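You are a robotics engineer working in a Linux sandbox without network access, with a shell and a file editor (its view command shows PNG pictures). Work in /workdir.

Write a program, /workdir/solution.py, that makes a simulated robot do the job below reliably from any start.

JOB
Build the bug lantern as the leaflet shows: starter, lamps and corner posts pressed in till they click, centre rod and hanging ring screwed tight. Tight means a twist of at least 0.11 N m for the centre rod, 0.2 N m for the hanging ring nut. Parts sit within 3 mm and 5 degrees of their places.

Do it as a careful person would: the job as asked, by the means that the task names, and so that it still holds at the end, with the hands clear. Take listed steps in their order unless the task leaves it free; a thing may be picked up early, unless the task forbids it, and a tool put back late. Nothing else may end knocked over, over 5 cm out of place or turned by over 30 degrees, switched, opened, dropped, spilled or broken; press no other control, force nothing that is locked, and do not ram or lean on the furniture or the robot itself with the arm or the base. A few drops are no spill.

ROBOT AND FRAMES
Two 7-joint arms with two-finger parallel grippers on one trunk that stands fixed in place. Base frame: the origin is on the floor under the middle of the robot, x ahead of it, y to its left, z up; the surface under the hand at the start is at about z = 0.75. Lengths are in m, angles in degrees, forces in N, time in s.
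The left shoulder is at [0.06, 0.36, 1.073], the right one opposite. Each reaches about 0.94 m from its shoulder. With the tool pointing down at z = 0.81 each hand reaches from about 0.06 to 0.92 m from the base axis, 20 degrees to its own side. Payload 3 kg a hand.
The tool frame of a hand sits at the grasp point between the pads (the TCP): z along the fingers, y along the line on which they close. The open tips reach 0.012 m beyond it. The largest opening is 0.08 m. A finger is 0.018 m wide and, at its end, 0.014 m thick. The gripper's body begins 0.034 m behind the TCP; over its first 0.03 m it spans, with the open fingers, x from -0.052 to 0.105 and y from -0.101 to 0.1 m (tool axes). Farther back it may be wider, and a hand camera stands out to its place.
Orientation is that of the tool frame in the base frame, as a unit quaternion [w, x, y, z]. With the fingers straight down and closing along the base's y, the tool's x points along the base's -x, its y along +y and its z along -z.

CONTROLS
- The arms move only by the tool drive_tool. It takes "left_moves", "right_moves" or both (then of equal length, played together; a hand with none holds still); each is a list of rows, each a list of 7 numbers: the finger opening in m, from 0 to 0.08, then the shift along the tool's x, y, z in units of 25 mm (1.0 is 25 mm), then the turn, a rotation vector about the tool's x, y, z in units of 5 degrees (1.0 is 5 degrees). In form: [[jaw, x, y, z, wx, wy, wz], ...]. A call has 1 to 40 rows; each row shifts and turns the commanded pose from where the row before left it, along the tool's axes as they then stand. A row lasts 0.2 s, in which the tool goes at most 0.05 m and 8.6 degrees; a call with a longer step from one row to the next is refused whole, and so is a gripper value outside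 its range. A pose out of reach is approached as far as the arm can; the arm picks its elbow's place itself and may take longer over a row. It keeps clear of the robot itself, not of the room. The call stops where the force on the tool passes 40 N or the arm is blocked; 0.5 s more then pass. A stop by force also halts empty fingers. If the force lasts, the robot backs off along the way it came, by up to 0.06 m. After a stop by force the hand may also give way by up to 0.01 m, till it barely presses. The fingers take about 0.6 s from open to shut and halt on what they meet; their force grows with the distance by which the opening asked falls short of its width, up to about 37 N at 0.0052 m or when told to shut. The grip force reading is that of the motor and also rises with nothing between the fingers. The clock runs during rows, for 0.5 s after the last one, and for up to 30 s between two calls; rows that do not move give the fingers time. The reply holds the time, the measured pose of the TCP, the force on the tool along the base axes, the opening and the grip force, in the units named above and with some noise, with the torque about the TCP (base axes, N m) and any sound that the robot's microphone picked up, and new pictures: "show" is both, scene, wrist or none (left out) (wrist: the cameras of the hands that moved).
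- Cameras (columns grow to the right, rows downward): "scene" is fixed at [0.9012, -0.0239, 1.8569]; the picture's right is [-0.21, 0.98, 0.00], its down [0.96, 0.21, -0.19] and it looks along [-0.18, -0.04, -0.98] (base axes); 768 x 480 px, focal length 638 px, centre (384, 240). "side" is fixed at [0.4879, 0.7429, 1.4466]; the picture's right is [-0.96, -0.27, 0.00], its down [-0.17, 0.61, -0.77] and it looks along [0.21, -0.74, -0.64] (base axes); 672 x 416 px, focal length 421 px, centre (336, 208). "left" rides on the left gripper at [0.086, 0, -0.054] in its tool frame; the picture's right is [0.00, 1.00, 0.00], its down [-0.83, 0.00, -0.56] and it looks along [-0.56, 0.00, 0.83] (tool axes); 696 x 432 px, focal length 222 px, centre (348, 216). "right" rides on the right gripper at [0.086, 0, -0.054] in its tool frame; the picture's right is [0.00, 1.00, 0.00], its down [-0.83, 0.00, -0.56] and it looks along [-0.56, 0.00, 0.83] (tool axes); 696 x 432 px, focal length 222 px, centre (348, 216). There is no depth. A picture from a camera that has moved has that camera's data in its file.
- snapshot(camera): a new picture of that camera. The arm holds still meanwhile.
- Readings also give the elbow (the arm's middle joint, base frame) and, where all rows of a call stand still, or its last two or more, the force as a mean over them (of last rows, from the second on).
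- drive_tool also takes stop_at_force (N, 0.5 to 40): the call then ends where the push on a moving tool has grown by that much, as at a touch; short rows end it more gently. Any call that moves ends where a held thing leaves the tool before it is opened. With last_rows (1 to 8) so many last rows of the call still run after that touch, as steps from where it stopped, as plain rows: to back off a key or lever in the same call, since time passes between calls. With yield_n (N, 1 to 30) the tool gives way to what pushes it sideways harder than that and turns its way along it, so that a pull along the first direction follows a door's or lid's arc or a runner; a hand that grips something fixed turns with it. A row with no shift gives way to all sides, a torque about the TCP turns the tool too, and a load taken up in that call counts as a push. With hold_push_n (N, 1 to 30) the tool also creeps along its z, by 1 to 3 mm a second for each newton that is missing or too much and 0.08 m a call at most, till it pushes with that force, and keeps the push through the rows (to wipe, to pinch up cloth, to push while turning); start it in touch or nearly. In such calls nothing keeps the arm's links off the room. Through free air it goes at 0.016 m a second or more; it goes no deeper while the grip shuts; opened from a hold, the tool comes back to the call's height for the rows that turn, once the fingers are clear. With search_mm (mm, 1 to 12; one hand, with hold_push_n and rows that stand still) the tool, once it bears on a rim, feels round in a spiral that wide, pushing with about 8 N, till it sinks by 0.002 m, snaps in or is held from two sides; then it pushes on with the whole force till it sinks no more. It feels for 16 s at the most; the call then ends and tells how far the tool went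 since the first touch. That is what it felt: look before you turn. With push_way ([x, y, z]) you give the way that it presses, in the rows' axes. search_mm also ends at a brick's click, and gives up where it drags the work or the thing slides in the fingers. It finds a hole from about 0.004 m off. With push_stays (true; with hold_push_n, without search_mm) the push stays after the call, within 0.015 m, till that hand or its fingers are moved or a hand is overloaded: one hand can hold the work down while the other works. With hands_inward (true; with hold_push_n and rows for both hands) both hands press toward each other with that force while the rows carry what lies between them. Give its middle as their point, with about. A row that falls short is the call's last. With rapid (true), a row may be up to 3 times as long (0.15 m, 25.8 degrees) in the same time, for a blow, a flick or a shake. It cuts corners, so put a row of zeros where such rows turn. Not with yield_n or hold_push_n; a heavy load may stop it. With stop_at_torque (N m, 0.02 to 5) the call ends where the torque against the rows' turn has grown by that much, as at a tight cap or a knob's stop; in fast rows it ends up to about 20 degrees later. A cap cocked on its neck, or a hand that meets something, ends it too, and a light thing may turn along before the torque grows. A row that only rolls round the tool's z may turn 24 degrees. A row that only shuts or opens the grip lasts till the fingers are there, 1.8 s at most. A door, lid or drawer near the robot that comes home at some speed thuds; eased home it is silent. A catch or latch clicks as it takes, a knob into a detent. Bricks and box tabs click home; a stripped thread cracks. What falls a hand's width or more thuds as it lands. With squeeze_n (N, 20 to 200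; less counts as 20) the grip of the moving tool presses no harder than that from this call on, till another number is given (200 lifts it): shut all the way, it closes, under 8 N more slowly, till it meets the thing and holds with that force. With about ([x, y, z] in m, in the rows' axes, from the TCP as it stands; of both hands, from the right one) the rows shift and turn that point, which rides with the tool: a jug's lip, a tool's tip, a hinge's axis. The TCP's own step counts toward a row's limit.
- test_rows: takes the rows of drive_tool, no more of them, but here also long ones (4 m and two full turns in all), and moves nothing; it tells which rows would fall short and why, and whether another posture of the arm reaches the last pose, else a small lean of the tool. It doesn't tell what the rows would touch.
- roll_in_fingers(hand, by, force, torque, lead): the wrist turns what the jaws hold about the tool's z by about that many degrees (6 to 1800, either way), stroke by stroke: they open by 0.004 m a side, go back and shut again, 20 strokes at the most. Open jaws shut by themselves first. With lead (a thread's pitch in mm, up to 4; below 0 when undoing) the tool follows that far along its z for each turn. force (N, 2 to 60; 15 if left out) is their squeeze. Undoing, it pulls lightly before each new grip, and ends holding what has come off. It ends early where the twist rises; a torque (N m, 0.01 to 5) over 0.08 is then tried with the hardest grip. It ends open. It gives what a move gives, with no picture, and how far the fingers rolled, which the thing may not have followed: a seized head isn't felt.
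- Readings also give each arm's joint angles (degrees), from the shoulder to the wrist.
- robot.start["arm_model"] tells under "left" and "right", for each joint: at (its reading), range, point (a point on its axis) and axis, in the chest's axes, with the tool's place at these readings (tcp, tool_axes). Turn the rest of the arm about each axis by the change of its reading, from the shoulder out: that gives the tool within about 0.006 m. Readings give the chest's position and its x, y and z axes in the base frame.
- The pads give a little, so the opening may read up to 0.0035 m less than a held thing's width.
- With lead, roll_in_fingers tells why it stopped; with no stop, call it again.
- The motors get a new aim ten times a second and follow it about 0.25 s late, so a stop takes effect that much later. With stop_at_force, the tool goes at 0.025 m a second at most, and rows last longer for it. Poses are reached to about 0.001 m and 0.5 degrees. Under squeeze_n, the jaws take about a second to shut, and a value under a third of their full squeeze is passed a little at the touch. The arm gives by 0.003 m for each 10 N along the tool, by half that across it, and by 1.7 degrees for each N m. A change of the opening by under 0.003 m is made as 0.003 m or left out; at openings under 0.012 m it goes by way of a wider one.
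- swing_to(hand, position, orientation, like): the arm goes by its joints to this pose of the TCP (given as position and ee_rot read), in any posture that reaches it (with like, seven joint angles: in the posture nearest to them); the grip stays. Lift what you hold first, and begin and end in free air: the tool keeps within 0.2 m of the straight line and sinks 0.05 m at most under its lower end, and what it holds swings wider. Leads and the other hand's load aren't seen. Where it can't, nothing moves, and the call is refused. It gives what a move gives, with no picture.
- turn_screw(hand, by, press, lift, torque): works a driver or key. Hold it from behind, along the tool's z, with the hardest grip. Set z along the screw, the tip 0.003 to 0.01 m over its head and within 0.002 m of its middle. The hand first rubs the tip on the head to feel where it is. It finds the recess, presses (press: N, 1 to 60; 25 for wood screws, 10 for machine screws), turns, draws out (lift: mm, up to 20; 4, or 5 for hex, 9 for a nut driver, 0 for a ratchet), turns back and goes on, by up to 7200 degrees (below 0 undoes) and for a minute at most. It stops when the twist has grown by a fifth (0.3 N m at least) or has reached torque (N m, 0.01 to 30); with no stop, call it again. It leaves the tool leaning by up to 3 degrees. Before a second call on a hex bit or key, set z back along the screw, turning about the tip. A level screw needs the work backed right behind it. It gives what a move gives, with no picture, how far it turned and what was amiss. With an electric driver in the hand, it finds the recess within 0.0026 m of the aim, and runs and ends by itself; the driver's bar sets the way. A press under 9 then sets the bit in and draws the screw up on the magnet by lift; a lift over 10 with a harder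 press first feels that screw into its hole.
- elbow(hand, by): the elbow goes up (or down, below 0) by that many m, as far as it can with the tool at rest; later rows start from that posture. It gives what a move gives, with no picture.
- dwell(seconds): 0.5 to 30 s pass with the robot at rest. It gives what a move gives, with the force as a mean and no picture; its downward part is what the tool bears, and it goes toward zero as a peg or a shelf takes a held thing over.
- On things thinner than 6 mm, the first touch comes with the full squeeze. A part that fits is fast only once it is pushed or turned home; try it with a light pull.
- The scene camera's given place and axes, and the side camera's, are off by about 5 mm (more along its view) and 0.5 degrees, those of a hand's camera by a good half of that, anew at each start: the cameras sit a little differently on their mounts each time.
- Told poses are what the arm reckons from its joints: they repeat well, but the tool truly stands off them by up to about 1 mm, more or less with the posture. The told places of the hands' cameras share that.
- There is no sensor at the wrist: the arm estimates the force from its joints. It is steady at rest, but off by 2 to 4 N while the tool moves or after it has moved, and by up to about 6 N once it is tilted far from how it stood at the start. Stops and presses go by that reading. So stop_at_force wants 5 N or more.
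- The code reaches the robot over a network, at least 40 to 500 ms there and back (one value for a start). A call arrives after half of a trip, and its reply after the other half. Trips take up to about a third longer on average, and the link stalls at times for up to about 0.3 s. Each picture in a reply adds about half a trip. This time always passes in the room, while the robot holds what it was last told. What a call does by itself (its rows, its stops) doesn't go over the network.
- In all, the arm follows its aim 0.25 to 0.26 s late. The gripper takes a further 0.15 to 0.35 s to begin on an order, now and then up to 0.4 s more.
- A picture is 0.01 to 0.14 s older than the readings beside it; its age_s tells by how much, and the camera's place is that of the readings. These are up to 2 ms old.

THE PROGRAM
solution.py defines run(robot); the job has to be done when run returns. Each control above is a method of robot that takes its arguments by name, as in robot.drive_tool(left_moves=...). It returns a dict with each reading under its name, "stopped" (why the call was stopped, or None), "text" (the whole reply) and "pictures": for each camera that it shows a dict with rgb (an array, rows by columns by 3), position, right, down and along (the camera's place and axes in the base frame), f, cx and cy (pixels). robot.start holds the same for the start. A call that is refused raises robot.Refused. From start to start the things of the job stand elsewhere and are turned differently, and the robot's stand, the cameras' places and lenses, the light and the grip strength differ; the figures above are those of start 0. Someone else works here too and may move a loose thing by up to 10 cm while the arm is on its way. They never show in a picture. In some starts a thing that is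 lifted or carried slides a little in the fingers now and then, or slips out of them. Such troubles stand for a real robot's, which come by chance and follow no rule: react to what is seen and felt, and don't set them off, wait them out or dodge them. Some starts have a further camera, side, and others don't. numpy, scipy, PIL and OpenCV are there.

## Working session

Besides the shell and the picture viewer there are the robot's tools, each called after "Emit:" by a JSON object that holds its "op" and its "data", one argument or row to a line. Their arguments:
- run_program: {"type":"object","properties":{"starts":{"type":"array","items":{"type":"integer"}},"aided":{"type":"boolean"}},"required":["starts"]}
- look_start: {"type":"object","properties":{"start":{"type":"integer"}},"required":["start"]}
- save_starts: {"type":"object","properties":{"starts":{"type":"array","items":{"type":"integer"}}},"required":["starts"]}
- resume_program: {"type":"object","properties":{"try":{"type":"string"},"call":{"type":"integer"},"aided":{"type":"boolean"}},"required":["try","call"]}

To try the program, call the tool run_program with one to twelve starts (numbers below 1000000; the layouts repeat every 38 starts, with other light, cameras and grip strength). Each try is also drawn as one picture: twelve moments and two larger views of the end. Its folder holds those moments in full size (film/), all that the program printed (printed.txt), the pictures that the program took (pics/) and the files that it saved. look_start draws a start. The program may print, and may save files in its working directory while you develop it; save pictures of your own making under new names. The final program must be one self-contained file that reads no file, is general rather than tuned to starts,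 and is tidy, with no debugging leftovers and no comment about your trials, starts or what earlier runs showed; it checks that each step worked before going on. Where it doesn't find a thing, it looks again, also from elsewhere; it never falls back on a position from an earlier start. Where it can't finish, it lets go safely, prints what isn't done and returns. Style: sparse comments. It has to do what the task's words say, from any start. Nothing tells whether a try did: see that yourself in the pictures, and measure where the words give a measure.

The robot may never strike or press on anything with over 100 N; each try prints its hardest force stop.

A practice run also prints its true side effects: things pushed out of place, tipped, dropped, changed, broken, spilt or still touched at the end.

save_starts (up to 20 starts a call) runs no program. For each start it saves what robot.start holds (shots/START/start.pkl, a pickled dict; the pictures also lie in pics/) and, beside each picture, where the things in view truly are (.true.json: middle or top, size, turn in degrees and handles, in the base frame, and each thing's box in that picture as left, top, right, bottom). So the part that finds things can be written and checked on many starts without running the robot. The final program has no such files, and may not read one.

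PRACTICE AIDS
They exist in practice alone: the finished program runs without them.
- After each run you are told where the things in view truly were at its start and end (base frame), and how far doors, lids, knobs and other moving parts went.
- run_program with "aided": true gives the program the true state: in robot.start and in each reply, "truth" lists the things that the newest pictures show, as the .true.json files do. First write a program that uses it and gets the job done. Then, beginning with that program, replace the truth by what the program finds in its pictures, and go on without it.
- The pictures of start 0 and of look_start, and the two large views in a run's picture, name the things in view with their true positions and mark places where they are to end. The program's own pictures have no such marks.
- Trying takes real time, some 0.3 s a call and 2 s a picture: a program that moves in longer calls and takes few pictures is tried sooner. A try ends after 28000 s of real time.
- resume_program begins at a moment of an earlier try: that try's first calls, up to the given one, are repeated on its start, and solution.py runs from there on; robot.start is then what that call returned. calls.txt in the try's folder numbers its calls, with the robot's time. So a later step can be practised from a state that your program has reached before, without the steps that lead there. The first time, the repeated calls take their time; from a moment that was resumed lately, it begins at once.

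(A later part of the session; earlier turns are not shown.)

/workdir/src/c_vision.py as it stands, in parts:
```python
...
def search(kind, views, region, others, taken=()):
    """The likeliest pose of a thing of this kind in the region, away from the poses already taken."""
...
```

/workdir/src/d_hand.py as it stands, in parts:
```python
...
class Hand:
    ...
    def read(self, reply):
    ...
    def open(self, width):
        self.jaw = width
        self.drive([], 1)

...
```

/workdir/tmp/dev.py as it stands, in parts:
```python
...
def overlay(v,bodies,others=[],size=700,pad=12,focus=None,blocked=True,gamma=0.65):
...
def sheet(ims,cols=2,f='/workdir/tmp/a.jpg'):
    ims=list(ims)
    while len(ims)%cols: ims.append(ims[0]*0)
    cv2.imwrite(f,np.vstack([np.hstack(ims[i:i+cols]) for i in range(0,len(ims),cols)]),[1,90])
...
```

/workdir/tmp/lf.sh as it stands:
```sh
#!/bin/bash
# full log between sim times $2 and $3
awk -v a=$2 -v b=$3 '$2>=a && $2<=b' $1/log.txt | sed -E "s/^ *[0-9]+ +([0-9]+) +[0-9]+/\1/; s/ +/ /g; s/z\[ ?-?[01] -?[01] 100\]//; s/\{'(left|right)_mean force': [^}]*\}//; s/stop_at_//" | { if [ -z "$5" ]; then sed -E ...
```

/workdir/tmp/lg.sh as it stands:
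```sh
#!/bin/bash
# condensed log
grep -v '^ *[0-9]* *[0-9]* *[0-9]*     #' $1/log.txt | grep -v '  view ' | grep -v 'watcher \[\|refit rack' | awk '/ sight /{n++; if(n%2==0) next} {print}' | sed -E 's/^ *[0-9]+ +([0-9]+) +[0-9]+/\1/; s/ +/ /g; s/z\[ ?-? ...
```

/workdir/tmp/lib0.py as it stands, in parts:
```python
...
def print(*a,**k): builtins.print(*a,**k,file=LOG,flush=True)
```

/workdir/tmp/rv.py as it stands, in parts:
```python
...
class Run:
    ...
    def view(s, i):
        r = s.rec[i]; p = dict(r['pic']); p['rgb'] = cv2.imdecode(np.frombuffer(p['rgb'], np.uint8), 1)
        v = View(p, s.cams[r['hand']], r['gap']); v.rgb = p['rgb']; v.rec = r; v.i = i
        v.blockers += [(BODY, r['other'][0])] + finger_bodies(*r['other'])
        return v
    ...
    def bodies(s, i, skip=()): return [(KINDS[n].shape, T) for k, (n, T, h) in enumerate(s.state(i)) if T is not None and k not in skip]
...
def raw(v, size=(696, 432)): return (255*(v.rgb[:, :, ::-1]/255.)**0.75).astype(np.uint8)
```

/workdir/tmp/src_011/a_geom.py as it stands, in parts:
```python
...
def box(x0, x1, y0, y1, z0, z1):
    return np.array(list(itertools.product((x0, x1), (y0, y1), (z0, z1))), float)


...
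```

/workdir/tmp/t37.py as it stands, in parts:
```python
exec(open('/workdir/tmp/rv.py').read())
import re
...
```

View /workdir/runs/012_start78/film.png

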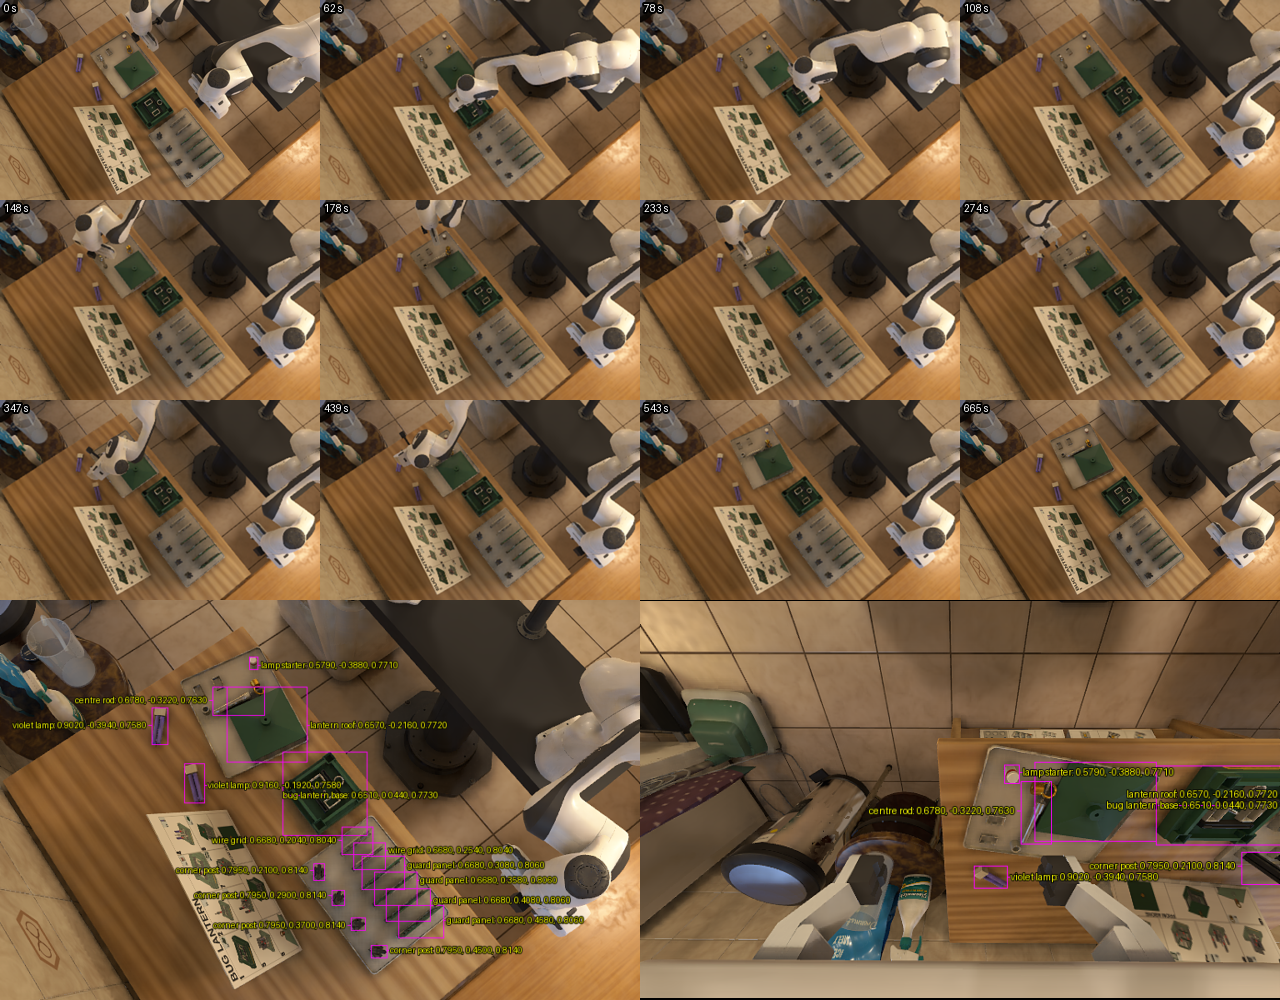

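```bash
cd /workdir; tmp/lf.sh runs/012_start78 147 166 200 | head -40; grep -h 'left the tool' runs/0*/log.txt | grep -c SETBACK;  for d in runs/0*; do if grep -q 'SETBACK.*left the tool' $d/log.txt 2>/dev/null; then echo "== $d"; grep -B14 'SETBACK.*left the tool' $d/log.txt | grep 'PLACE\|LAY\|JUMP\|SETBACK' | sed -E 's/^ *[0-9]+ +([0-9]+) +[0-9]+/\1/; s/ +/ /g' | cut -c1-110; fi; done
```

```text
148 #46 r drive 17 [ 797.7 -286.2 942.9] F [-1.0, -1.6, 0.5] T [0.16, -0.22, 0.16] gap 80.1/0 
148 view 16 right
148 refit tray 0.99 [ 703.6 -241.6 750.2]  yaw 0.0 
148 showing centre rod 1.24 ERR [ 1.5 -0.4 0.3] tilt 0.1/0 yaw 0.0/0.0
148 #48 test every row is in reach
150 #49 r drive 1 [ 797.7 -286.2 943.2] F [-1.1, -1.6, 0.5] T [0.16, -0.23, 0.14] gap 17.4/0 
150 #50 r drive 1 [ 798.8 -286.8 933.1] F [-0.8, -0.7, 0.8] T [0.03, -0.35, 0.18] gap 17.4/0 
153 #51 r drive 1 {'force': 8} [ 798.6 -285.8 888.1] F [-2.3, -0.7, 1.7] T [0.14, -0.51, 0.22] gap 17.4/0 
154 #52 r drive 1 [ 798.6 -285.8 887.9] F [-2.4, -0.6, 1.6] T [0.15, -0.51, 0.24] gap 5.6/45 
154 PLACE centre rod right [ 0. 0. 36.] early 0 cost 3.6 lean 0 room 12.0 [ 34. 39. 0. 84. 0. 57. -56.]
156 JUMP centre rod [ 697. -283. 763.] -96.0 88 nearest before [ 797. -286. 834.]
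156 #53 r drive 16 [ 789. -238.7 969.3] F [-2.5, -1.6, 0.3] T [0.43, -0.33, 0.15] gap 0.0/32 stopped in row 4 (right hand): the held thing left the tool; the commanded pose is now the measured one 
156 SETBACK: the right hand stopped in row 4 (right hand): the held thing left the tool; the commanded pose is now the measured one
156 #54 l drive 2 [ 499.5 522.2 1038.7] F [0.6, -1.3, 0.1] T [-0.07, 0.2, -0.02] gap 79.8/0 
157 #55 r drive 2 [ 789. -238.8 969.3] F [-2.4, -2.1, 0.1] T [0.46, -0.42, 0.1] gap 0.0/32 
159 #56 r drive 1 [ 789. -238.8 969.3] F [-2.4, -2.1, 0.2] T [0.47, -0.4, 0.1] gap 30.0/0 
162 #57 r drive 12 [ 748.8 -309.3 989.8] F [-1.0, -0.8, 0.9] T [0.05, -0.39, 0.19] gap 79.8/0 
162 view 17 right
165 #59 r drive 10 [ 761.4 -181.3 991.2] F [-1.7, -0.1, 0.6] T [0.05, -0.28, 0.22] gap 79.8/0 
165 view 18 right
165 seek centre rod 1.26 [ 724.8 -397.5 754.9] z[-100 1 2] yaw -178.2 ERR [ -52.1 -113.4 -6.8] tilt 89.1/88 yaw -178.2/-96.0
165 refit centre rod 0.66 [ 723.7 -395.4 760.7] z[-100 2 2] yaw 179.2 ERR [ -53.2 -111.2 -0.4] tilt 88.6/88 yaw 179.2/-96.0
165 PICK centre rod right spot(0,70,w14) at [-4.6 0. 70.1] along [100. -0. -0.] x [ 0. -0. 100.] skew -18 drag None cost 60.2 lean 1 [ -4. 37. 0. 114. 0. 30. 15.]
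10
== runs/010_start332
596 SETBACK: the right hand stopped in row 3 (right hand): the held thing left the tool; the commanded pose is
== runs/011_start40
516 PLACE lamp right [-34. 0. 30.] early 0 cost 3.1 lean 0 room 3.8 [ 37. 48. -0. 77. -0. 56. -47.]
517 SETBACK: the right hand stopped in row 4 (right hand): the held thing left the tool; the commanded pose is
== runs/011_start53
504 PLACE lamp right [-34. 0. 30.] early 0 cost 4.3 lean 0 room 3.4 [ 40. 58. 0. 59. 0. 63. -43.]
506 JUMP violet lamp [ 503. -255. 736.] -2.0 130 nearest before [ 617. -220. 807.]
506 SETBACK: the right hand stopped in row 4 (right hand): the held thing left the tool; the commanded pose is
782 LAY lamp [ 919.5 -270. 759.8] z[-52 -85 -3] yaw 58.8
795 JUMP violet lamp [ 855. -237. 764.] -178.0 84 nearest before [ 892. -278. 760.]
795 SETBACK: the right hand stopped in row 4 (right hand): the held thing left the tool; the commanded pose is
== runs/011_start67
375 JUMP bug lantern base [687. 102. 774.] -106.0 0 nearest before [699. 106. 773.]
378 SETBACK: the left hand stopped in row 8 (left hand): the held thing left the tool; the commanded pose is n
674 JUMP bug lantern base [676. 99. 773.] -142.0 0 nearest before [687. 102. 774.]
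698 SETBACK: the left hand stopped in row 8 (left hand): the held thing left the tool; the commanded pose is n
== runs/011_start76
312 JUMP bug lantern base [662. -7. 775.] -105.0 1 nearest before [659. 1. 773.]
314 SETBACK: the right hand stopped in row 3 (right hand): the held thing left the tool; the commanded pose is
== runs/012_start113
884 PLACE guard panel left [-66. 0. 44.] early 0 cost 5.1 lean 0 room 2.6 [31. 44. -0. 80. -0. 56. 29.]
886 JUMP guard panel [708. 306. 772.] -1.0 90 nearest before [668. 308. 806.]
886 SETBACK: the left hand stopped in row 4 (left hand): the held thing left the tool; the commanded pose is n
== runs/012_start78
154 PLACE centre rod right [ 0. 0. 36.] early 0 cost 3.6 lean 0 room 12.0 [ 34. 39. 0. 84. 0. 57. -56.]
156 JUMP centre rod [ 697. -283. 763.] -96.0 88 nearest before [ 797. -286. 834.]
156 SETBACK: the right hand stopped in row 4 (right hand): the held thing left the tool; the commanded pose is
321 PLACE centre rod right [ 0. 0. 36.] early 0 cost 7.6 lean 60 room 12.0 [ 84. 47. -57. 106. -88. 6. -41.]
323 JUMP centre rod [ 699. -268. 763.] 94.0 89 nearest before [ 697. -283. 763.]
323 SETBACK: the right hand stopped in row 5 (right hand): the held thing left the tool; the commanded pose is
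```

```bash
cd /workdir/tmp; cat > t60.py <<'E'
exec(open('/workdir/tmp/rv.py').read())
R=Run(sys.argv[1])
ims=[]
for i in map(int,sys.argv[2:]):
    v=R.view(i); im=raw(v); cv2.putText(im,'%d t=%.0f'%(i,v.rec['t']),(5,20),0,0.6,(0,255,255),2); ims.append(im)
sheet(ims)
E
OMP_NUM_THREADS=1 python3 t60.py 012_start78 17 18 19 20; cd ..; tmp/lf.sh runs/012_start101 455 565 165 | grep -v 'seek' | head -70
```

```text
464 #168 r drive 32 [ 765.6 -362.3 822.7] F [1.1, 0.1, -1.6] T [-0.19, 0.31, 0.07] gap 79.5/0 
464 view 29 right
464 refit lamp 1.19 [ 724.9 -366.2 759.3] z[100 4 -3] yaw -177.9 ERR [ 1.3 -0.9 -0.4] tilt 91.9/92 yaw -177.9/3.0
464 #170 test every row is in reach
467 #171 r drive 1 [ 765.5 -362.4 822.9] F [1.3, 0.3, -1.7] T [-0.21, 0.34, 0.07] gap 39.5/0 
468 #172 r drive 1 [ 766.7 -365. 812.1] F [0.4, -0.1, -1.5] T [-0.22, 0.13, 0.02] gap 39.5/0 
471 #173 r drive 1 {'force': 8} [ 767.4 -364.3 773.5] F [-0.2, -0.7, 0.1] T [0.09, 0.18, 0.03] gap 39.5/0 stopped in row 1 (right hand): the force on the tool change
473 #174 r drive 1 {'force': 8} [ 767.6 -364.2 773.5] F [0.4, -0.6, -0.4] T [0.06, 0.19, 0.03] gap 39.5/0 stopped in row 1 (right hand): the force on the tool change
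473 bad grip 39.0 39.5
474 #175 r drive 1 [ 767.7 -364.3 773.6] F [0.3, -0.5, -0.2] T [0.07, 0.16, 0.02] gap 39.5/0 
476 #176 r drive 4 [ 767.7 -364.7 828.5] F [1.6, -2.2, -0.8] T [-0.05, 0.31, 0.16] gap 39.5/0 
479 #177 r drive 11 [ 684.6 -435.7 989.9] F [1.5, 0.2, -0.4] T [-0.12, 0.3, 0.17] gap 79.5/0 
479 view 30 right
483 #179 r drive 9 [ 754.1 -295.2 989.9] F [0.4, 0.1, -0.6] T [-0.05, 0.02, -0.03] gap 79.5/0 
483 view 31 right
483 refit lamp 1.23 [ 724.8 -366.2 759.7] z[100 4 -3] yaw -177.6 ERR [ 1.2 -0.9 -0.1] tilt 92.0/92 yaw -177.6/3.0
483 SETBACK: the jaws missed the lamp
486 #181 l drive 2 [728.4 310.2 948.7] F [-0.9, 0.0, 1.1] T [0.01, 0.09, 0.25] gap 80.0/0 
488 #182 r drive 2 [ 754. -295.3 990. ] F [0.8, 0.1, -0.7] T [-0.06, 0.06, -0.03] gap 79.5/0 
488 PICK lamp right spot(0,12,w32) at [-8.1 0. 11.7] along [100. 0. -0.] x [ -0. 0. -100.] skew 0 drag None cost 53.9 lean 2 [-0. 48. -0. 93. -0. 41. -3.]
521 #183 r drive 10 [ 736.9 -365.8 822.2] F [1.7, -0.9, -1.0] T [-0.01, 0.3, 0.05] gap 79.5/0 
521 view 32 right
521 refit lamp 1.18 [ 725.1 -366.3 759.4] z[100 4 -3] yaw -177.5 ERR [ 1.5 -1. -0.4] tilt 91.9/92 yaw -177.5/3.0
521 #185 test every row is in reach
524 #186 r drive 1 [ 736.9 -365.9 822.4] F [1.4, -1.1, -0.7] T [-0.01, 0.27, 0.06] gap 43.5/0 
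526 #187 r drive 1 [ 736.9 -364.6 811.8] F [0.3, -0.3, -1.2] T [-0.05, 0.05, 0.1] gap 43.5/0 
528 #188 r drive 1 {'force': 8} [ 737.4 -366.3 767.4] F [0.9, -0.3, -1.9] T [-0.21, 0.2, 0.13] gap 43.5/0 
534 #189 r drive 1 [ 737.2 -366.5 767.6] F [-0.3, 0.0, -0.2] T [-0.25, 0.33, 0.42] gap 34.3/42 
536 JUMP lantern roof [ 674. -121. 781.] 3.0 5 nearest before [ 667. -119. 772.]
536 #190 r drive 3 [ 737.4 -367.1 796. ] F [0.6, -0.7, -6.2] T [-0.67, 0.22, 0.17] gap 34.5/42 
536 view 33 right
536 sight0 0.79 [-1.8 -1.5 1.4 1.2 1.2 0.3] ERR [ 3.3 -0.6 -2.6] tilt 93.2/92 yaw -143.8/58.0
536 sight1 0.79 [-1.9 -1.4 1.5 1.7 1.2 0.2] ERR [ 3.4 -0.6 -2.7] tilt 93.3/92 yaw -138.6/58.0
536 LAY lamp [ 695.4 -335. 763.8] z[13 99 -3] yaw -97.5
551 JUMP lantern roof [ 432. -354. 753.] 82.0 11 nearest before [ 667. -119. 772.]
551 #192 r drive 17 [ 693.9 -324.7 800.8] F [-0.3, -3.5, -0.1] T [0.09, 0.11, 0.21] gap 35.0/42 
551 view 34 right
551 sight0 0.43 [ 0.2 -0.1 2.4 0. -0.5 1.3] ERR [ 0.1 -0.2 0.4] tilt 89.7/90 yaw 149.7/171.0
551 sight1 0.47 [-2.5 -0.9 5.4 0.2 -2.8 0.7] ERR [ 0.9 2.7 -0.9] tilt 87.3/90 yaw 95.9/171.0
551 sight2 0.64 [-2.2 0.1 5.3 12.9 1.2 0.2] ERR [ 1.4 1.8 -3.4] tilt 91.2/90 yaw -13.9/171.0
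554 #194 r drive 2 [ 698. -323.7 789. ] F [1.4, -2.1, -2.9] T [-0.22, -0.18, 0.06] gap 36.0/42 
555 JUMP lantern roof [ 430. -356. 766.] 82.0 4 nearest before [ 432. -354. 753.]
555 #195 r drive 1 {'force': 6} [ 697.3 -325.5 777.1] F [0.8, -1.7, -2.0] T [-0.14, -0.25, 0.0] gap 35.5/42 
557 #196 r drive 1 [ 696.8 -325.2 778. ] F [-0.9, -1.9, -0.2] T [-0.03, 0.14, 0.12] gap 38.7/5 
559 #197 r drive 1 [ 697.3 -325.2 778.7] F [1.3, -2.1, 0.3] T [-0.01, 0.22, 0.1] gap 43.7/0 
560 JUMP lantern roof [ 360. -347. 343.] 88.0 81 nearest before [ 432. -354. 753.]
560 #198 r drive 4 [ 696.7 -325.3 838. ] F [0.3, -1.4, -1.3] T [-0.01, 0.16, -0.09] gap 43.7/0 
```

View /workdir/tmp/a.jpg

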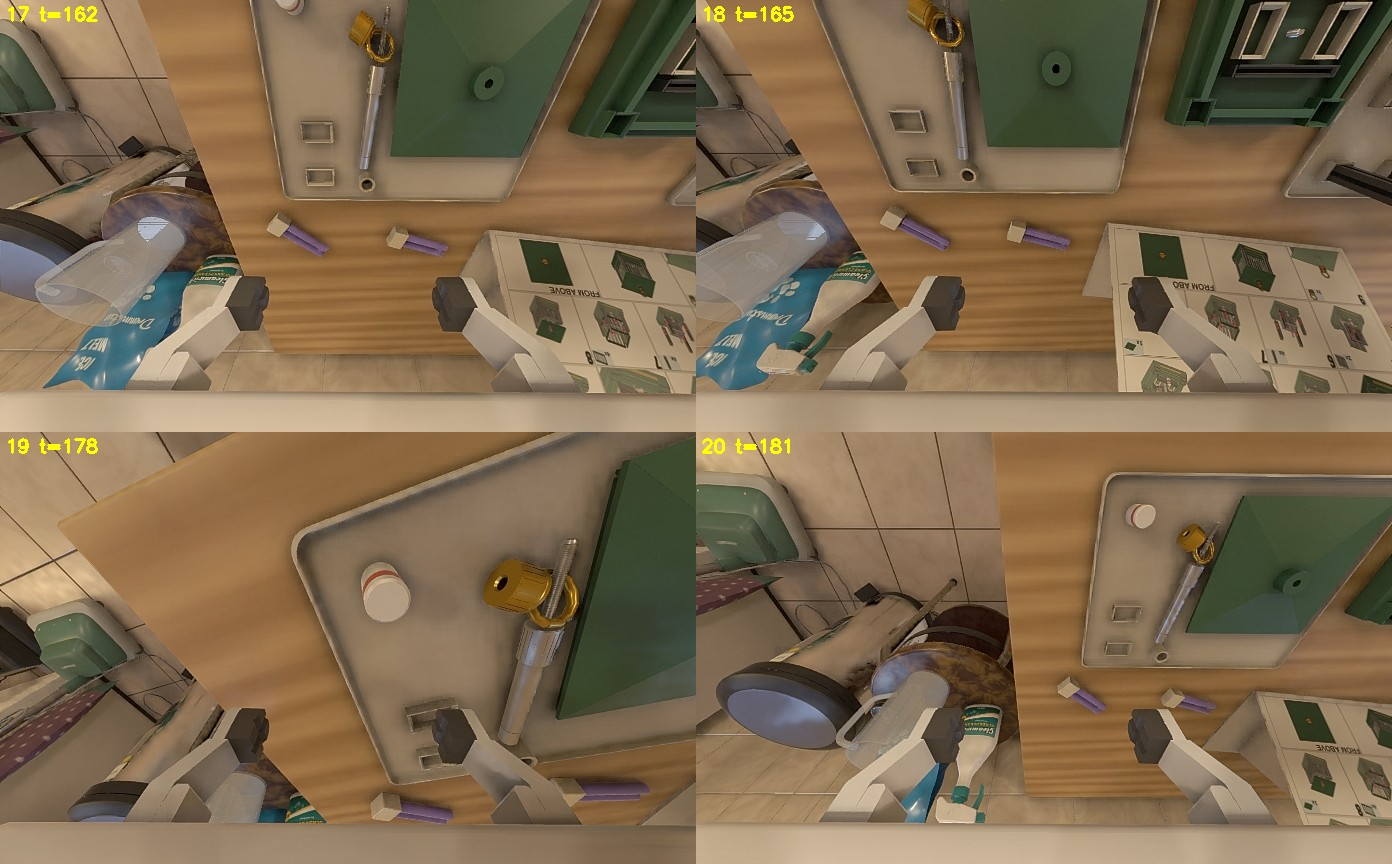

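```bash
cd /workdir/tmp; cat > t61.py <<'E'
exec(open('/workdir/tmp/rv.py').read())
R=Run(sys.argv[1])
ims=[]
for i in map(int,sys.argv[3:]):
    v=R.view(i); B=R.bodies(i)
    f=np.array(eval(sys.argv[2]),float)
    foc=box(f[0]-f[2],f[0]+f[2],f[1]-f[2],f[1]+f[2],750,770)
    im=overlay(v,B,focus=foc,size=600); cv2.putText(im,'%d t=%.0f'%(i,v.rec['t']),(5,20),0,0.6,(0,255,255),2); ims.append(im)
sheet(ims)
E
OMP_NUM_THREADS=1 python3 t61.py 012_start101 '(770,-365,55)' 29 32; cd ..; cat > tmp/t62.py <<'E'
import re,glob,collections,numpy as np
S=collections.defaultdict(list)
for f in sorted(glob.glob('/workdir/runs/01[012]_*/log.txt')):
    cur=None
    for l in open(f):
        m=re.search(r'PICK (.*?) (left|right) spot\(([^,]*),([^,]*),w([^)]*)\).*skew (\S+) drag None',l)
        if m: cur=(m[1],m[4] if m[1] in('lamp','centre rod','hanging ring') else '',float(m[5]),m[6]!='0');st=0;continue
        if 'PICK' in l or 'SETBACK' in l: cur=None
        if cur and "stop_at_force': 8" in l: st=1
        elif cur and st==1 and ' drive ' in l:
            g=re.search(r'gap ([\d.]+)/(\d+)',l)
            if int(g[2])>10: S[cur].append(float(g[1]))
            cur=None
for k in sorted(S):
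    a=np.sort(S[k]); print(k,len(a),a[:3],np.median(a),a[-3:])
E
python3 tmp/t62.py
```

```text
('base', '', 67.0, False) 24 [67.6 67.6 67.6] 67.8 [67.9 67.9 67.9]
('centre rod', '102', 18.4, False) 22 [17.3 17.4 17.4] 17.75 [18.  18.1 18.1]
('centre rod', '134', 5.0, False) 51 [2.5 5.4 5.5] 5.6 [5.7 5.8 5.8]
('centre rod', '70', 14.0, True) 1 [0.] 0.0 [0.]
('corner post', '', 20.0, False) 92 [19.9 19.9 19.9] 20.0 [20.2 20.2 20.2]
('guard panel', '', 3.0, False) 92 [2.4 2.4 2.4] 2.7 [3.5 3.5 3.5]
('hanging ring', '11', 24.0, False) 39 [22.5 22.6 22.6] 23.0 [23.1 23.2 23.2]
('hanging ring', '23.4', 46.8, False) 4 [46.4 46.5 46.8] 46.65 [46.5 46.8 46.9]
('hanging ring', '45', 4.4, False) 43 [4.2 4.2 4.2] 4.3 [4.4 4.4 4.5]
('lamp', '12', 32.0, False) 9 [31.2 31.2 31.4] 32.0 [32.1 32.1 34.3]
('lamp', '42', 27.0, False) 3 [24.5 24.6 24.8] 24.6 [24.5 24.6 24.8]
('lamp', '61', 27.0, False) 1 [24.3] 24.3 [24.3]
('lamp', '61', 27.0, True) 4 [24.5 24.6 24.7] 24.65 [24.6 24.7 24.8]
('lamp', '76', 27.0, False) 16 [24.2 24.4 24.4] 24.6 [25.9 25.9 26.1]
('lamp', '76', 27.0, True) 11 [24.4 24.4 24.5] 24.5 [24.6 24.8 25. ]
('lamp', '88', 12.5, False) 3 [12.  12.  12.1] 12.0 [12.  12.  12.1]
('lamp', '91', 27.0, False) 53 [23.2 24.4 24.4] 26.0 [26.1 26.1 26.1]
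('roof', '', 27.6, False) 21 [27.3 27.3 27.3] 27.4 [27.6 27.7 27.7]
('starter', '', 20.8, False) 24 [19.2 19.2 19.2] 19.4 [19.5 19.5 19.6]
('wire grid', '', 3.0, False) 46 [2.  2.1 2.1] 2.9 [3.2 3.2 3.2]
```

View /workdir/tmp/a.jpg

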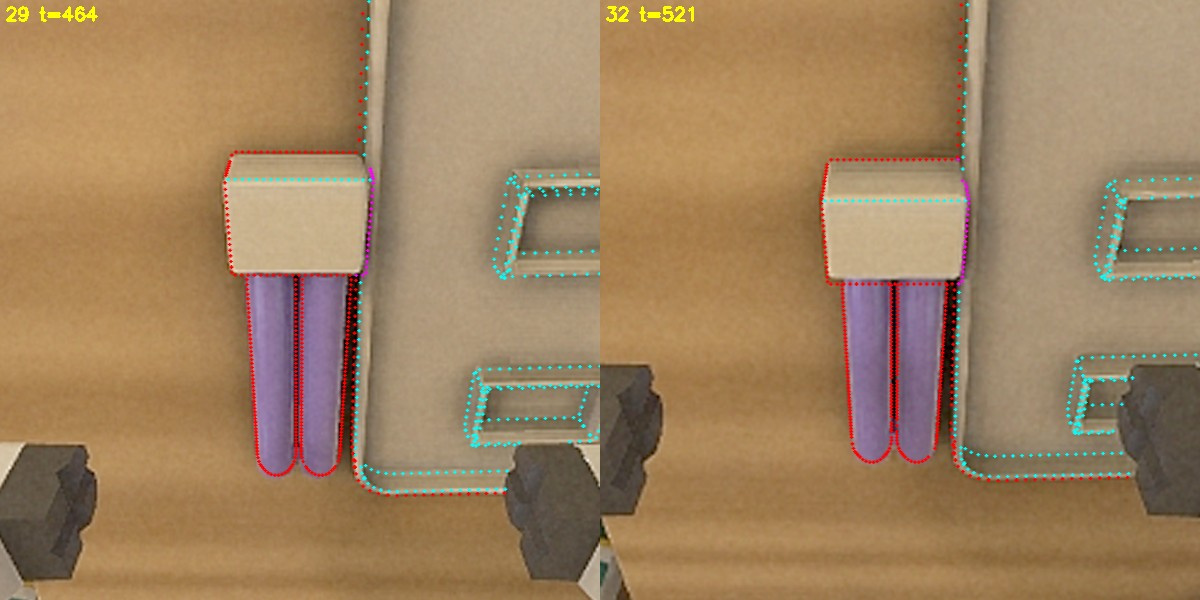

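```bash
cd /workdir; tmp/lf.sh runs/012_start113 340 412 175 | grep -v 'seek\|view\|sight0' | head -75; cd tmp; grep ' view ' ../runs/012_start113/log.txt | awk '$2>=880 && $2<=900'
```

```text
341 #161 r drive 3 [606.8 52.2 829.1] F [-0.5, -0.8, -0.3] T [0.1, -0.04, 0.08] gap 19.4/36 
341 refit base 0.75 [653. 49.7 749.2]  yaw -92.8 ERR [-0.9 -0.4 -1.8] tilt 0.2/0 yaw -92.8/87.0
341 watcher [ 1.3 0.4 -0. -0. 0. -0.1] 0.86
341 sight1 0.74 [-0.2 -0.1 -0.6 -0.2 -0.1 -0. ] ERR [-2. 0.4 -0.7] tilt 0.8/1 yaw -63.0/65.0
341 line up [ 0.1 -0.3 -18.9] 0.5
346 #164 r drive 3 [607.6 51.4 829.2] F [0.1, -0.8, -1.4] T [0.01, 0.01, 0.07] gap 19.4/36 
348 #165 r drive 1 {'force': 6} [605.5 52. 809.6] F [-0.7, -1.2, 2.9] T [-0.14, 0.04, 0.14] gap 19.4/36 
348 lowered -0.3
348 #166 r drive 1 {'force': 40} [605.8 52.4 809.6] F [-1.2, -2.7, 8.3] T [-0.21, 0.04, 0.15] gap 19.4/36 
349 #167 r drive 1 {'force': 40} [605.8 52.4 809.6] F [-2.2, -3.1, 13.5] T [-0.25, 0.11, 0.16] gap 19.4/36 
350 #168 r drive 1 {'force': 40} [605.9 52.5 809.5] F [-2.9, -2.0, 19.3] T [-0.31, 0.01, 0.12] gap 19.4/36 
351 #169 r drive 1 {'force': 40} [605.9 52.5 809.6] F [-5.1, -4.2, 25.0] T [-0.35, 0.02, 0.18] gap 19.4/37 
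352 #170 r drive 1 {'force': 40} [605.9 52.5 809.5] F [-2.8, -4.0, 29.4] T [-0.19, 0.21, 0.16] gap 19.4/36 
353 #171 r drive 1 {'force': 40} [605.9 52.5 809.5] F [-3.2, -3.4, 34.4] T [-0.22, 0.17, 0.16] gap 19.4/36 
353 #172 r drive 1 {'force': 40} [605.9 52.5 809.5] F [-2.6, -4.9, 37.9] T [-0.25, 0.14, 0.1] gap 19.4/36 
354 #173 r drive 1 {'force': 40} [604.9 52.3 807.7] F [1.1, -0.2, 1.7] T [-0.05, 0.11, 0.07] gap 20.0/36 stopped in row 1 (right hand): the force on the tool passed its limit 
354 pressed 0
355 #174 r drive 2 [605.5 52. 807.9] F [1.1, -0.2, 1.0] T [-0.06, 0.17, 0.07] gap 20.0/36 
356 #175 r drive 3 [605.6 52.1 811.6] F [1.1, -0.3, -0.2] T [0.0, 0.12, 0.08] gap 20.0/36 
356 tug 3.7
358 #176 r drive 3 [605.4 52.5 807.8] F [1.1, 0.1, 1.5] T [-0.05, 0.12, 0.12] gap 20.0/36 
359 #177 r drive 3 [605.7 52.4 828.6] F [0.2, 0.7, 0.2] T [-0.03, -0.03, 0.04] gap 20.0/36 
359 refit base 0.82 [653. 49.7 749.1]  yaw -92.9 ERR [-0.9 -0.4 -1.9] tilt 0.3/0 yaw -92.9/87.0
359 watcher [ 1.2 0.2 0. -0. 0. -0.1] 0.9
359 sight1 0.71 [ 0.1 -0.1 -2.4 -0.7 -0.2 -0.2] ERR [-2. -0.4 -1.6] tilt 0.4/0 yaw -62.5/66.0
359 line up [ 1.4 -0.7 -19.9] 0.6
361 #180 r drive 3 [607.3 52.1 827.7] F [0.5, 1.9, 0.6] T [-0.16, 0.01, 0.04] gap 20.0/36 
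363 #181 r drive 1 {'force': 6} [606.1 51.5 807.9] F [1.0, 0.9, 5.0] T [-0.2, 0.22, -0.03] gap 20.0/36 {'stops so far': '1, the hardest at 43 N'}
363 lowered -0.4
364 #182 r drive 1 {'force': 40} [606.3 51.6 808. ] F [-1.8, -0.3, 12.2] T [-0.22, 0.14, -0.05] gap 20.0/36 {'stops so far': '1, the hardest at 43 N'}
364 #183 r drive 1 {'force': 40} [606.6 51.9 808. ] F [-0.4, -0.1, 14.0] T [-0.25, 0.33, -0.1] gap 20.0/36 {'stops so far': '1, the hardest at 43 N'}
365 #184 r drive 1 {'force': 40} [606.8 52.2 808.1] F [2.1, 1.5, 16.6] T [-0.33, 0.32, -0.08] gap 20.0/36 {'stops so far': '1, the hardest at 43 N'}
366 #185 r drive 1 {'force': 40} [607.3 52.7 808.1] F [-0.4, 0.1, 22.8] T [-0.33, 0.52, 0.0] gap 20.0/36 {'stops so far': '1, the hardest at 43 N'}
367 #186 r drive 1 {'force': 40} [607.2 52.8 808. ] F [-9.5, -10.2, 34.4] T [0.37, -0.26, 0.19] gap 20.0/36 {'stops so far': '1, the hardest at 43 N'}
367 #187 r drive 1 {'force': 40} [608.3 52.4 809.2] F [0.0, -1.2, -0.2] T [0.06, 0.04, 0.2] gap 20.0/36 stopped in row 1 (right hand): the force on the tool passed its limit a
367 pressed 0
368 #188 r drive 2 [608.1 52.5 808. ] F [-1.0, -1.2, 0.7] T [0.09, -0.05, 0.17] gap 19.7/35 
370 #189 r drive 3 [607.8 53.6 811.7] F [0.6, -0.7, -0.8] T [0.05, 0.13, 0.11] gap 19.7/36 
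370 tug 3.7
371 #190 r drive 3 [607.8 53.4 808.2] F [-0.1, -1.4, -0.6] T [0.21, 0.03, 0.06] gap 19.7/36 stopped in row 3 (right hand): the force on the tool passed its limit at 40 N (the 
371 SETBACK: the right hand stopped in row 3 (right hand): the force on the tool passed its limit at 40 N (the readings are from after the stop); the commanded pose is now the
372 #191 l drive 2 [731.6 264.9 949.6] F [0.8, -0.6, -1.1] T [0.07, 0.17, 0.07] gap 80.0/0 
373 #192 r drive 2 [607.9 53.4 808.4] F [-0.1, -1.7, -0.7] T [0.2, 0.04, 0.06] gap 19.7/36 
373 PLACE starter right [ 0. -48. 30.] early 0 cost 5.7 lean 9 room 3.1 [ 38. 41. -1. 103. -1. 27. -169.]
377 #193 r drive 18 [605.7 51.9 839.1] F [0.8, 0.0, -1.1] T [0.04, -0.07, -0.04] gap 19.7/36 
380 #194 l drive 12 [538.2 248.6 949.4] F [0.6, 1.1, 0.9] T [-0.03, 0.05, 0.08] gap 80.0/0 
380 refit base 0.85 [652.9 49.6 749.1]  yaw -92.9 ERR [-1.1 -0.5 -1.9] tilt 0.3/0 yaw -92.9/87.0
380 watcher [ 0.7 2. 0.1 -0. 0. -0.3] 1.06
380 sight1 0.79 [ 0.4 -0.2 -2.5 -1.2 -0.9 -0. ] ERR [-1.9 -0.8 -0.8] tilt 1.6/0 yaw -3.1/125.0
380 line up [ 0.9 0.5 -30.8] 1.2
382 #197 r drive 3 [606.6 52.9 827.2] F [-0.1, 0.0, -1.0] T [0.08, -0.02, 0.06] gap 19.7/36 
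384 #198 r drive 1 {'force': 6} [606. 51.9 808.7] F [0.1, 2.2, 1.4] T [-0.1, 0.01, 0.08] gap 19.7/36 stopped in row 1 (right hand): the force on the tool passed its limit at 4
384 lowered 0.8
385 #199 r drive 1 {'force': 40} [606. 51.7 808.5] F [-1.9, -0.7, 6.4] T [-0.15, -0.11, -0.02] gap 19.7/36 {'stops so far': '4, the hardest at 43 N'}
386 #200 r drive 1 {'force': 40} [606. 51.8 808.4] F [-3.8, -2.2, 12.0] T [-0.31, -0.14, -0.06] gap 19.7/36 {'stops so far': '4, the hardest at 43 N'}
386 #201 r drive 1 {'force': 40} [606.1 51.9 808.4] F [-6.6, -3.5, 17.5] T [-0.45, -0.23, -0.06] gap 19.7/35 {'stops so far': '4, the hardest at 43 N'}
387 #202 r drive 1 {'force': 40} [606.1 52.1 808.4] F [-4.0, -3.9, 23.0] T [-0.26, 0.19, 0.12] gap 19.7/36 {'stops so far': '4, the hardest at 43 N'}
388 #203 r drive 1 {'force': 40} [606.2 52.2 808.4] F [0.8, -2.8, 24.7] T [-0.16, 0.13, 0.0] gap 19.7/36 {'stops so far': '4, the hardest at 43 N'}
389 #204 r drive 1 {'force': 40} [606.2 52.4 808.4] F [1.4, -2.4, 27.9] T [-0.15, 0.19, 0.02] gap 19.7/36 {'stops so far': '4, the hardest at 43 N'}
390 #205 r drive 1 {'force': 40} [606.7 52.7 808.3] F [-7.0, -2.0, 35.3] T [-0.84, -0.47, -0.01] gap 19.7/36 {'stops so far': '4, the hardest at 43 N'}
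391 #206 r drive 1 {'force': 40} [606.5 52.5 808.2] F [0.2, 0.1, 1.0] T [-0.12, 0.01, 0.0] gap 19.7/36 stopped in row 1 (right hand): the force on the tool passed its limit at
391 pressed 0
392 #207 r drive 2 [606.7 52.8 808.3] F [0.6, 0.5, 0.5] T [-0.11, 0.02, 0.02] gap 19.7/36 
393 #208 r drive 3 [607. 52.7 812. ] F [1.2, 1.8, -1.2] T [-0.18, 0.13, -0.03] gap 19.7/36 
393 tug 3.7
394 #209 r drive 3 [606.9 52.6 808.3] F [1.6, 2.3, 0.7] T [-0.32, 0.13, 0.01] gap 19.7/36 
395 #210 r drive 3 [607.4 52.4 826.7] F [1.7, 0.6, 0.6] T [-0.06, 0.17, 0.08] gap 19.7/36 
395 refit base 0.82 [653. 49.6 749.1]  yaw -92.9 ERR [-0.9 -0.5 -1.9] tilt 0.2/0 yaw -92.9/87.0
395 watcher [ 0.7 1.9 0.2 -0. 0. -0.2] 1.02
395 sight1 0.78 [ 0.4 -0.2 -2.5 -1. -2.6 -0.1] ERR [-1.2 -0.2 -1.4] tilt 1.2/1 yaw -2.7/126.0
395 line up [ -0.5 -0. -18.1] 1.0
398 #213 r drive 3 [606.8 52.9 827.3] F [2.5, 2.1, -0.4] T [-0.21, 0.23, 0.0] gap 19.7/36 
399 #214 r drive 1 {'force': 6} [605.9 51.9 808.2] F [1.9, -0.1, 1.5] T [-0.06, 0.22, 0.07] gap 19.7/36 stopped in row 1 (right hand): the force on the tool changed by as much
399 lowered 0.2
400 #215 r drive 1 {'force': 40} [606. 51.8 808.1] F [0.3, -2.1, 6.6] T [-0.19, 0.17, 0.03] gap 19.7/36 {'stops so far': '5, the hardest at 43 N'}
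 3038   890  177   view 102 left
 3047   893  177   view 103 left
```

```bash
cd /workdir; tmp/lg.sh runs/012_start113 130 | grep -v '^0 JUMP' | grep 'base\|SETBACK\|DONE' | awk '$1<520' | cut -c1-125 | awk 'NR<=16 || /SETBACK|DONE|seek|JUMP/'; cd tmp; OMP_NUM_THREADS=1 python3 t60.py 012_start113 102 103 104 105
```

```text
0 seek base 1.12 [711.6 51.6 750.7]  yaw 78.7 ERR [-1.3 1.6 -0.3] tilt 0.5/0 yaw 78.7/79.0
0 refit base 1.10 [712.3 51.7 750.1]  yaw 78.6 ERR [-0.7 1.7 -0.9] tilt 0.0/0 yaw 78.6/79.0
28 seek base 0.95 [713.3 50.6 749. ]  yaw -101.2 ERR [ 0.2 0.6 -2. ] tilt 0.2/0 yaw -101.2/79.0
28 refit base 0.88 [711.8 51.6 750.1]  yaw -101.1 ERR [-1.2 1.7 -0.9] tilt 0.0/0 yaw -101.1/79.0
28 refit base 0.88 [712.3 51.3 750.1]  yaw -101.2 ERR [-0.8 1.3 -0.9] tilt 0.0/0 yaw -101.2/79.0
28 PICK base right spot(28,46.5,w67) at [28. -0. 46.5] along [ 0. -0. -100.] x [100. -0. -0.] skew 0 drag None cost 1.2 lean 
63 refit base 0.99 [711.5 50.2 749.8]  yaw -101.2 ERR [-1.5 0.2 -1.2] tilt 0.0/0 yaw -101.2/79.0
74 refit base 0.93 [655. 48.4 749.9]  yaw -93.9 ERR [-1. -0.6 -1.1] tilt 0.1/0 yaw -93.9/86.0
109 refit base 0.96 [656.5 49.3 749.8]  yaw -94.0 ERR [ 0.5 0.3 -1.2] tilt 0.1/0 yaw -94.0/86.0
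144 refit base 1.04 [655. 48.4 749.5]  yaw -93.9 ERR [-1. -0.6 -1.5] tilt 0.1/0 yaw -93.9/86.0
170 refit base 0.99 [654.9 48.4 749.2]  yaw -94.0 ERR [-1.1 -0.7 -1.8] tilt 0.1/0 yaw -94.0/86.0
180 DONE centre rod
190 refit base 1.11 [655.2 48.5 749.2]  yaw -93.9 ERR [-0.8 -0.5 -1.8] tilt 0.2/0 yaw -93.9/86.0
193 refit base 1.07 [654.8 49.2 749.3]  yaw -93.7 ERR [-1.2 0.2 -1.7] tilt 0.1/0 yaw -93.7/86.0
299 refit base 1.01 [652.9 49.2 749.2]  yaw -92.7 ERR [-1.1 -0.8 -1.8] tilt 0.1/0 yaw -92.7/87.0
309 TWIST 2160.0 0.29 [('base', 87.0, 773), (' rod', 58.0, 860)]
341 seek base 0.41 [655. 28. 752.3]  yaw 87.2 ERR [ 1.2 -22. 1.3] tilt 0.4/0 yaw 87.2/87.0
371 SETBACK: the right hand stopped in row 3 (right hand): the force on the tool passed its limit at 40 N (the readings are f
408 SETBACK: the right hand stopped in row 3 (right hand): the force on the tool passed its limit at 40 N (the readings are f
413 seek base 0.87 [653.2 49.4 749.1]  yaw 87.1 ERR [-0.7 -0.6 -1.9] tilt 0.1/0 yaw 87.1/87.0
413 SETBACK: the base had moved
446 DONE starter
484 DONE lamp
```

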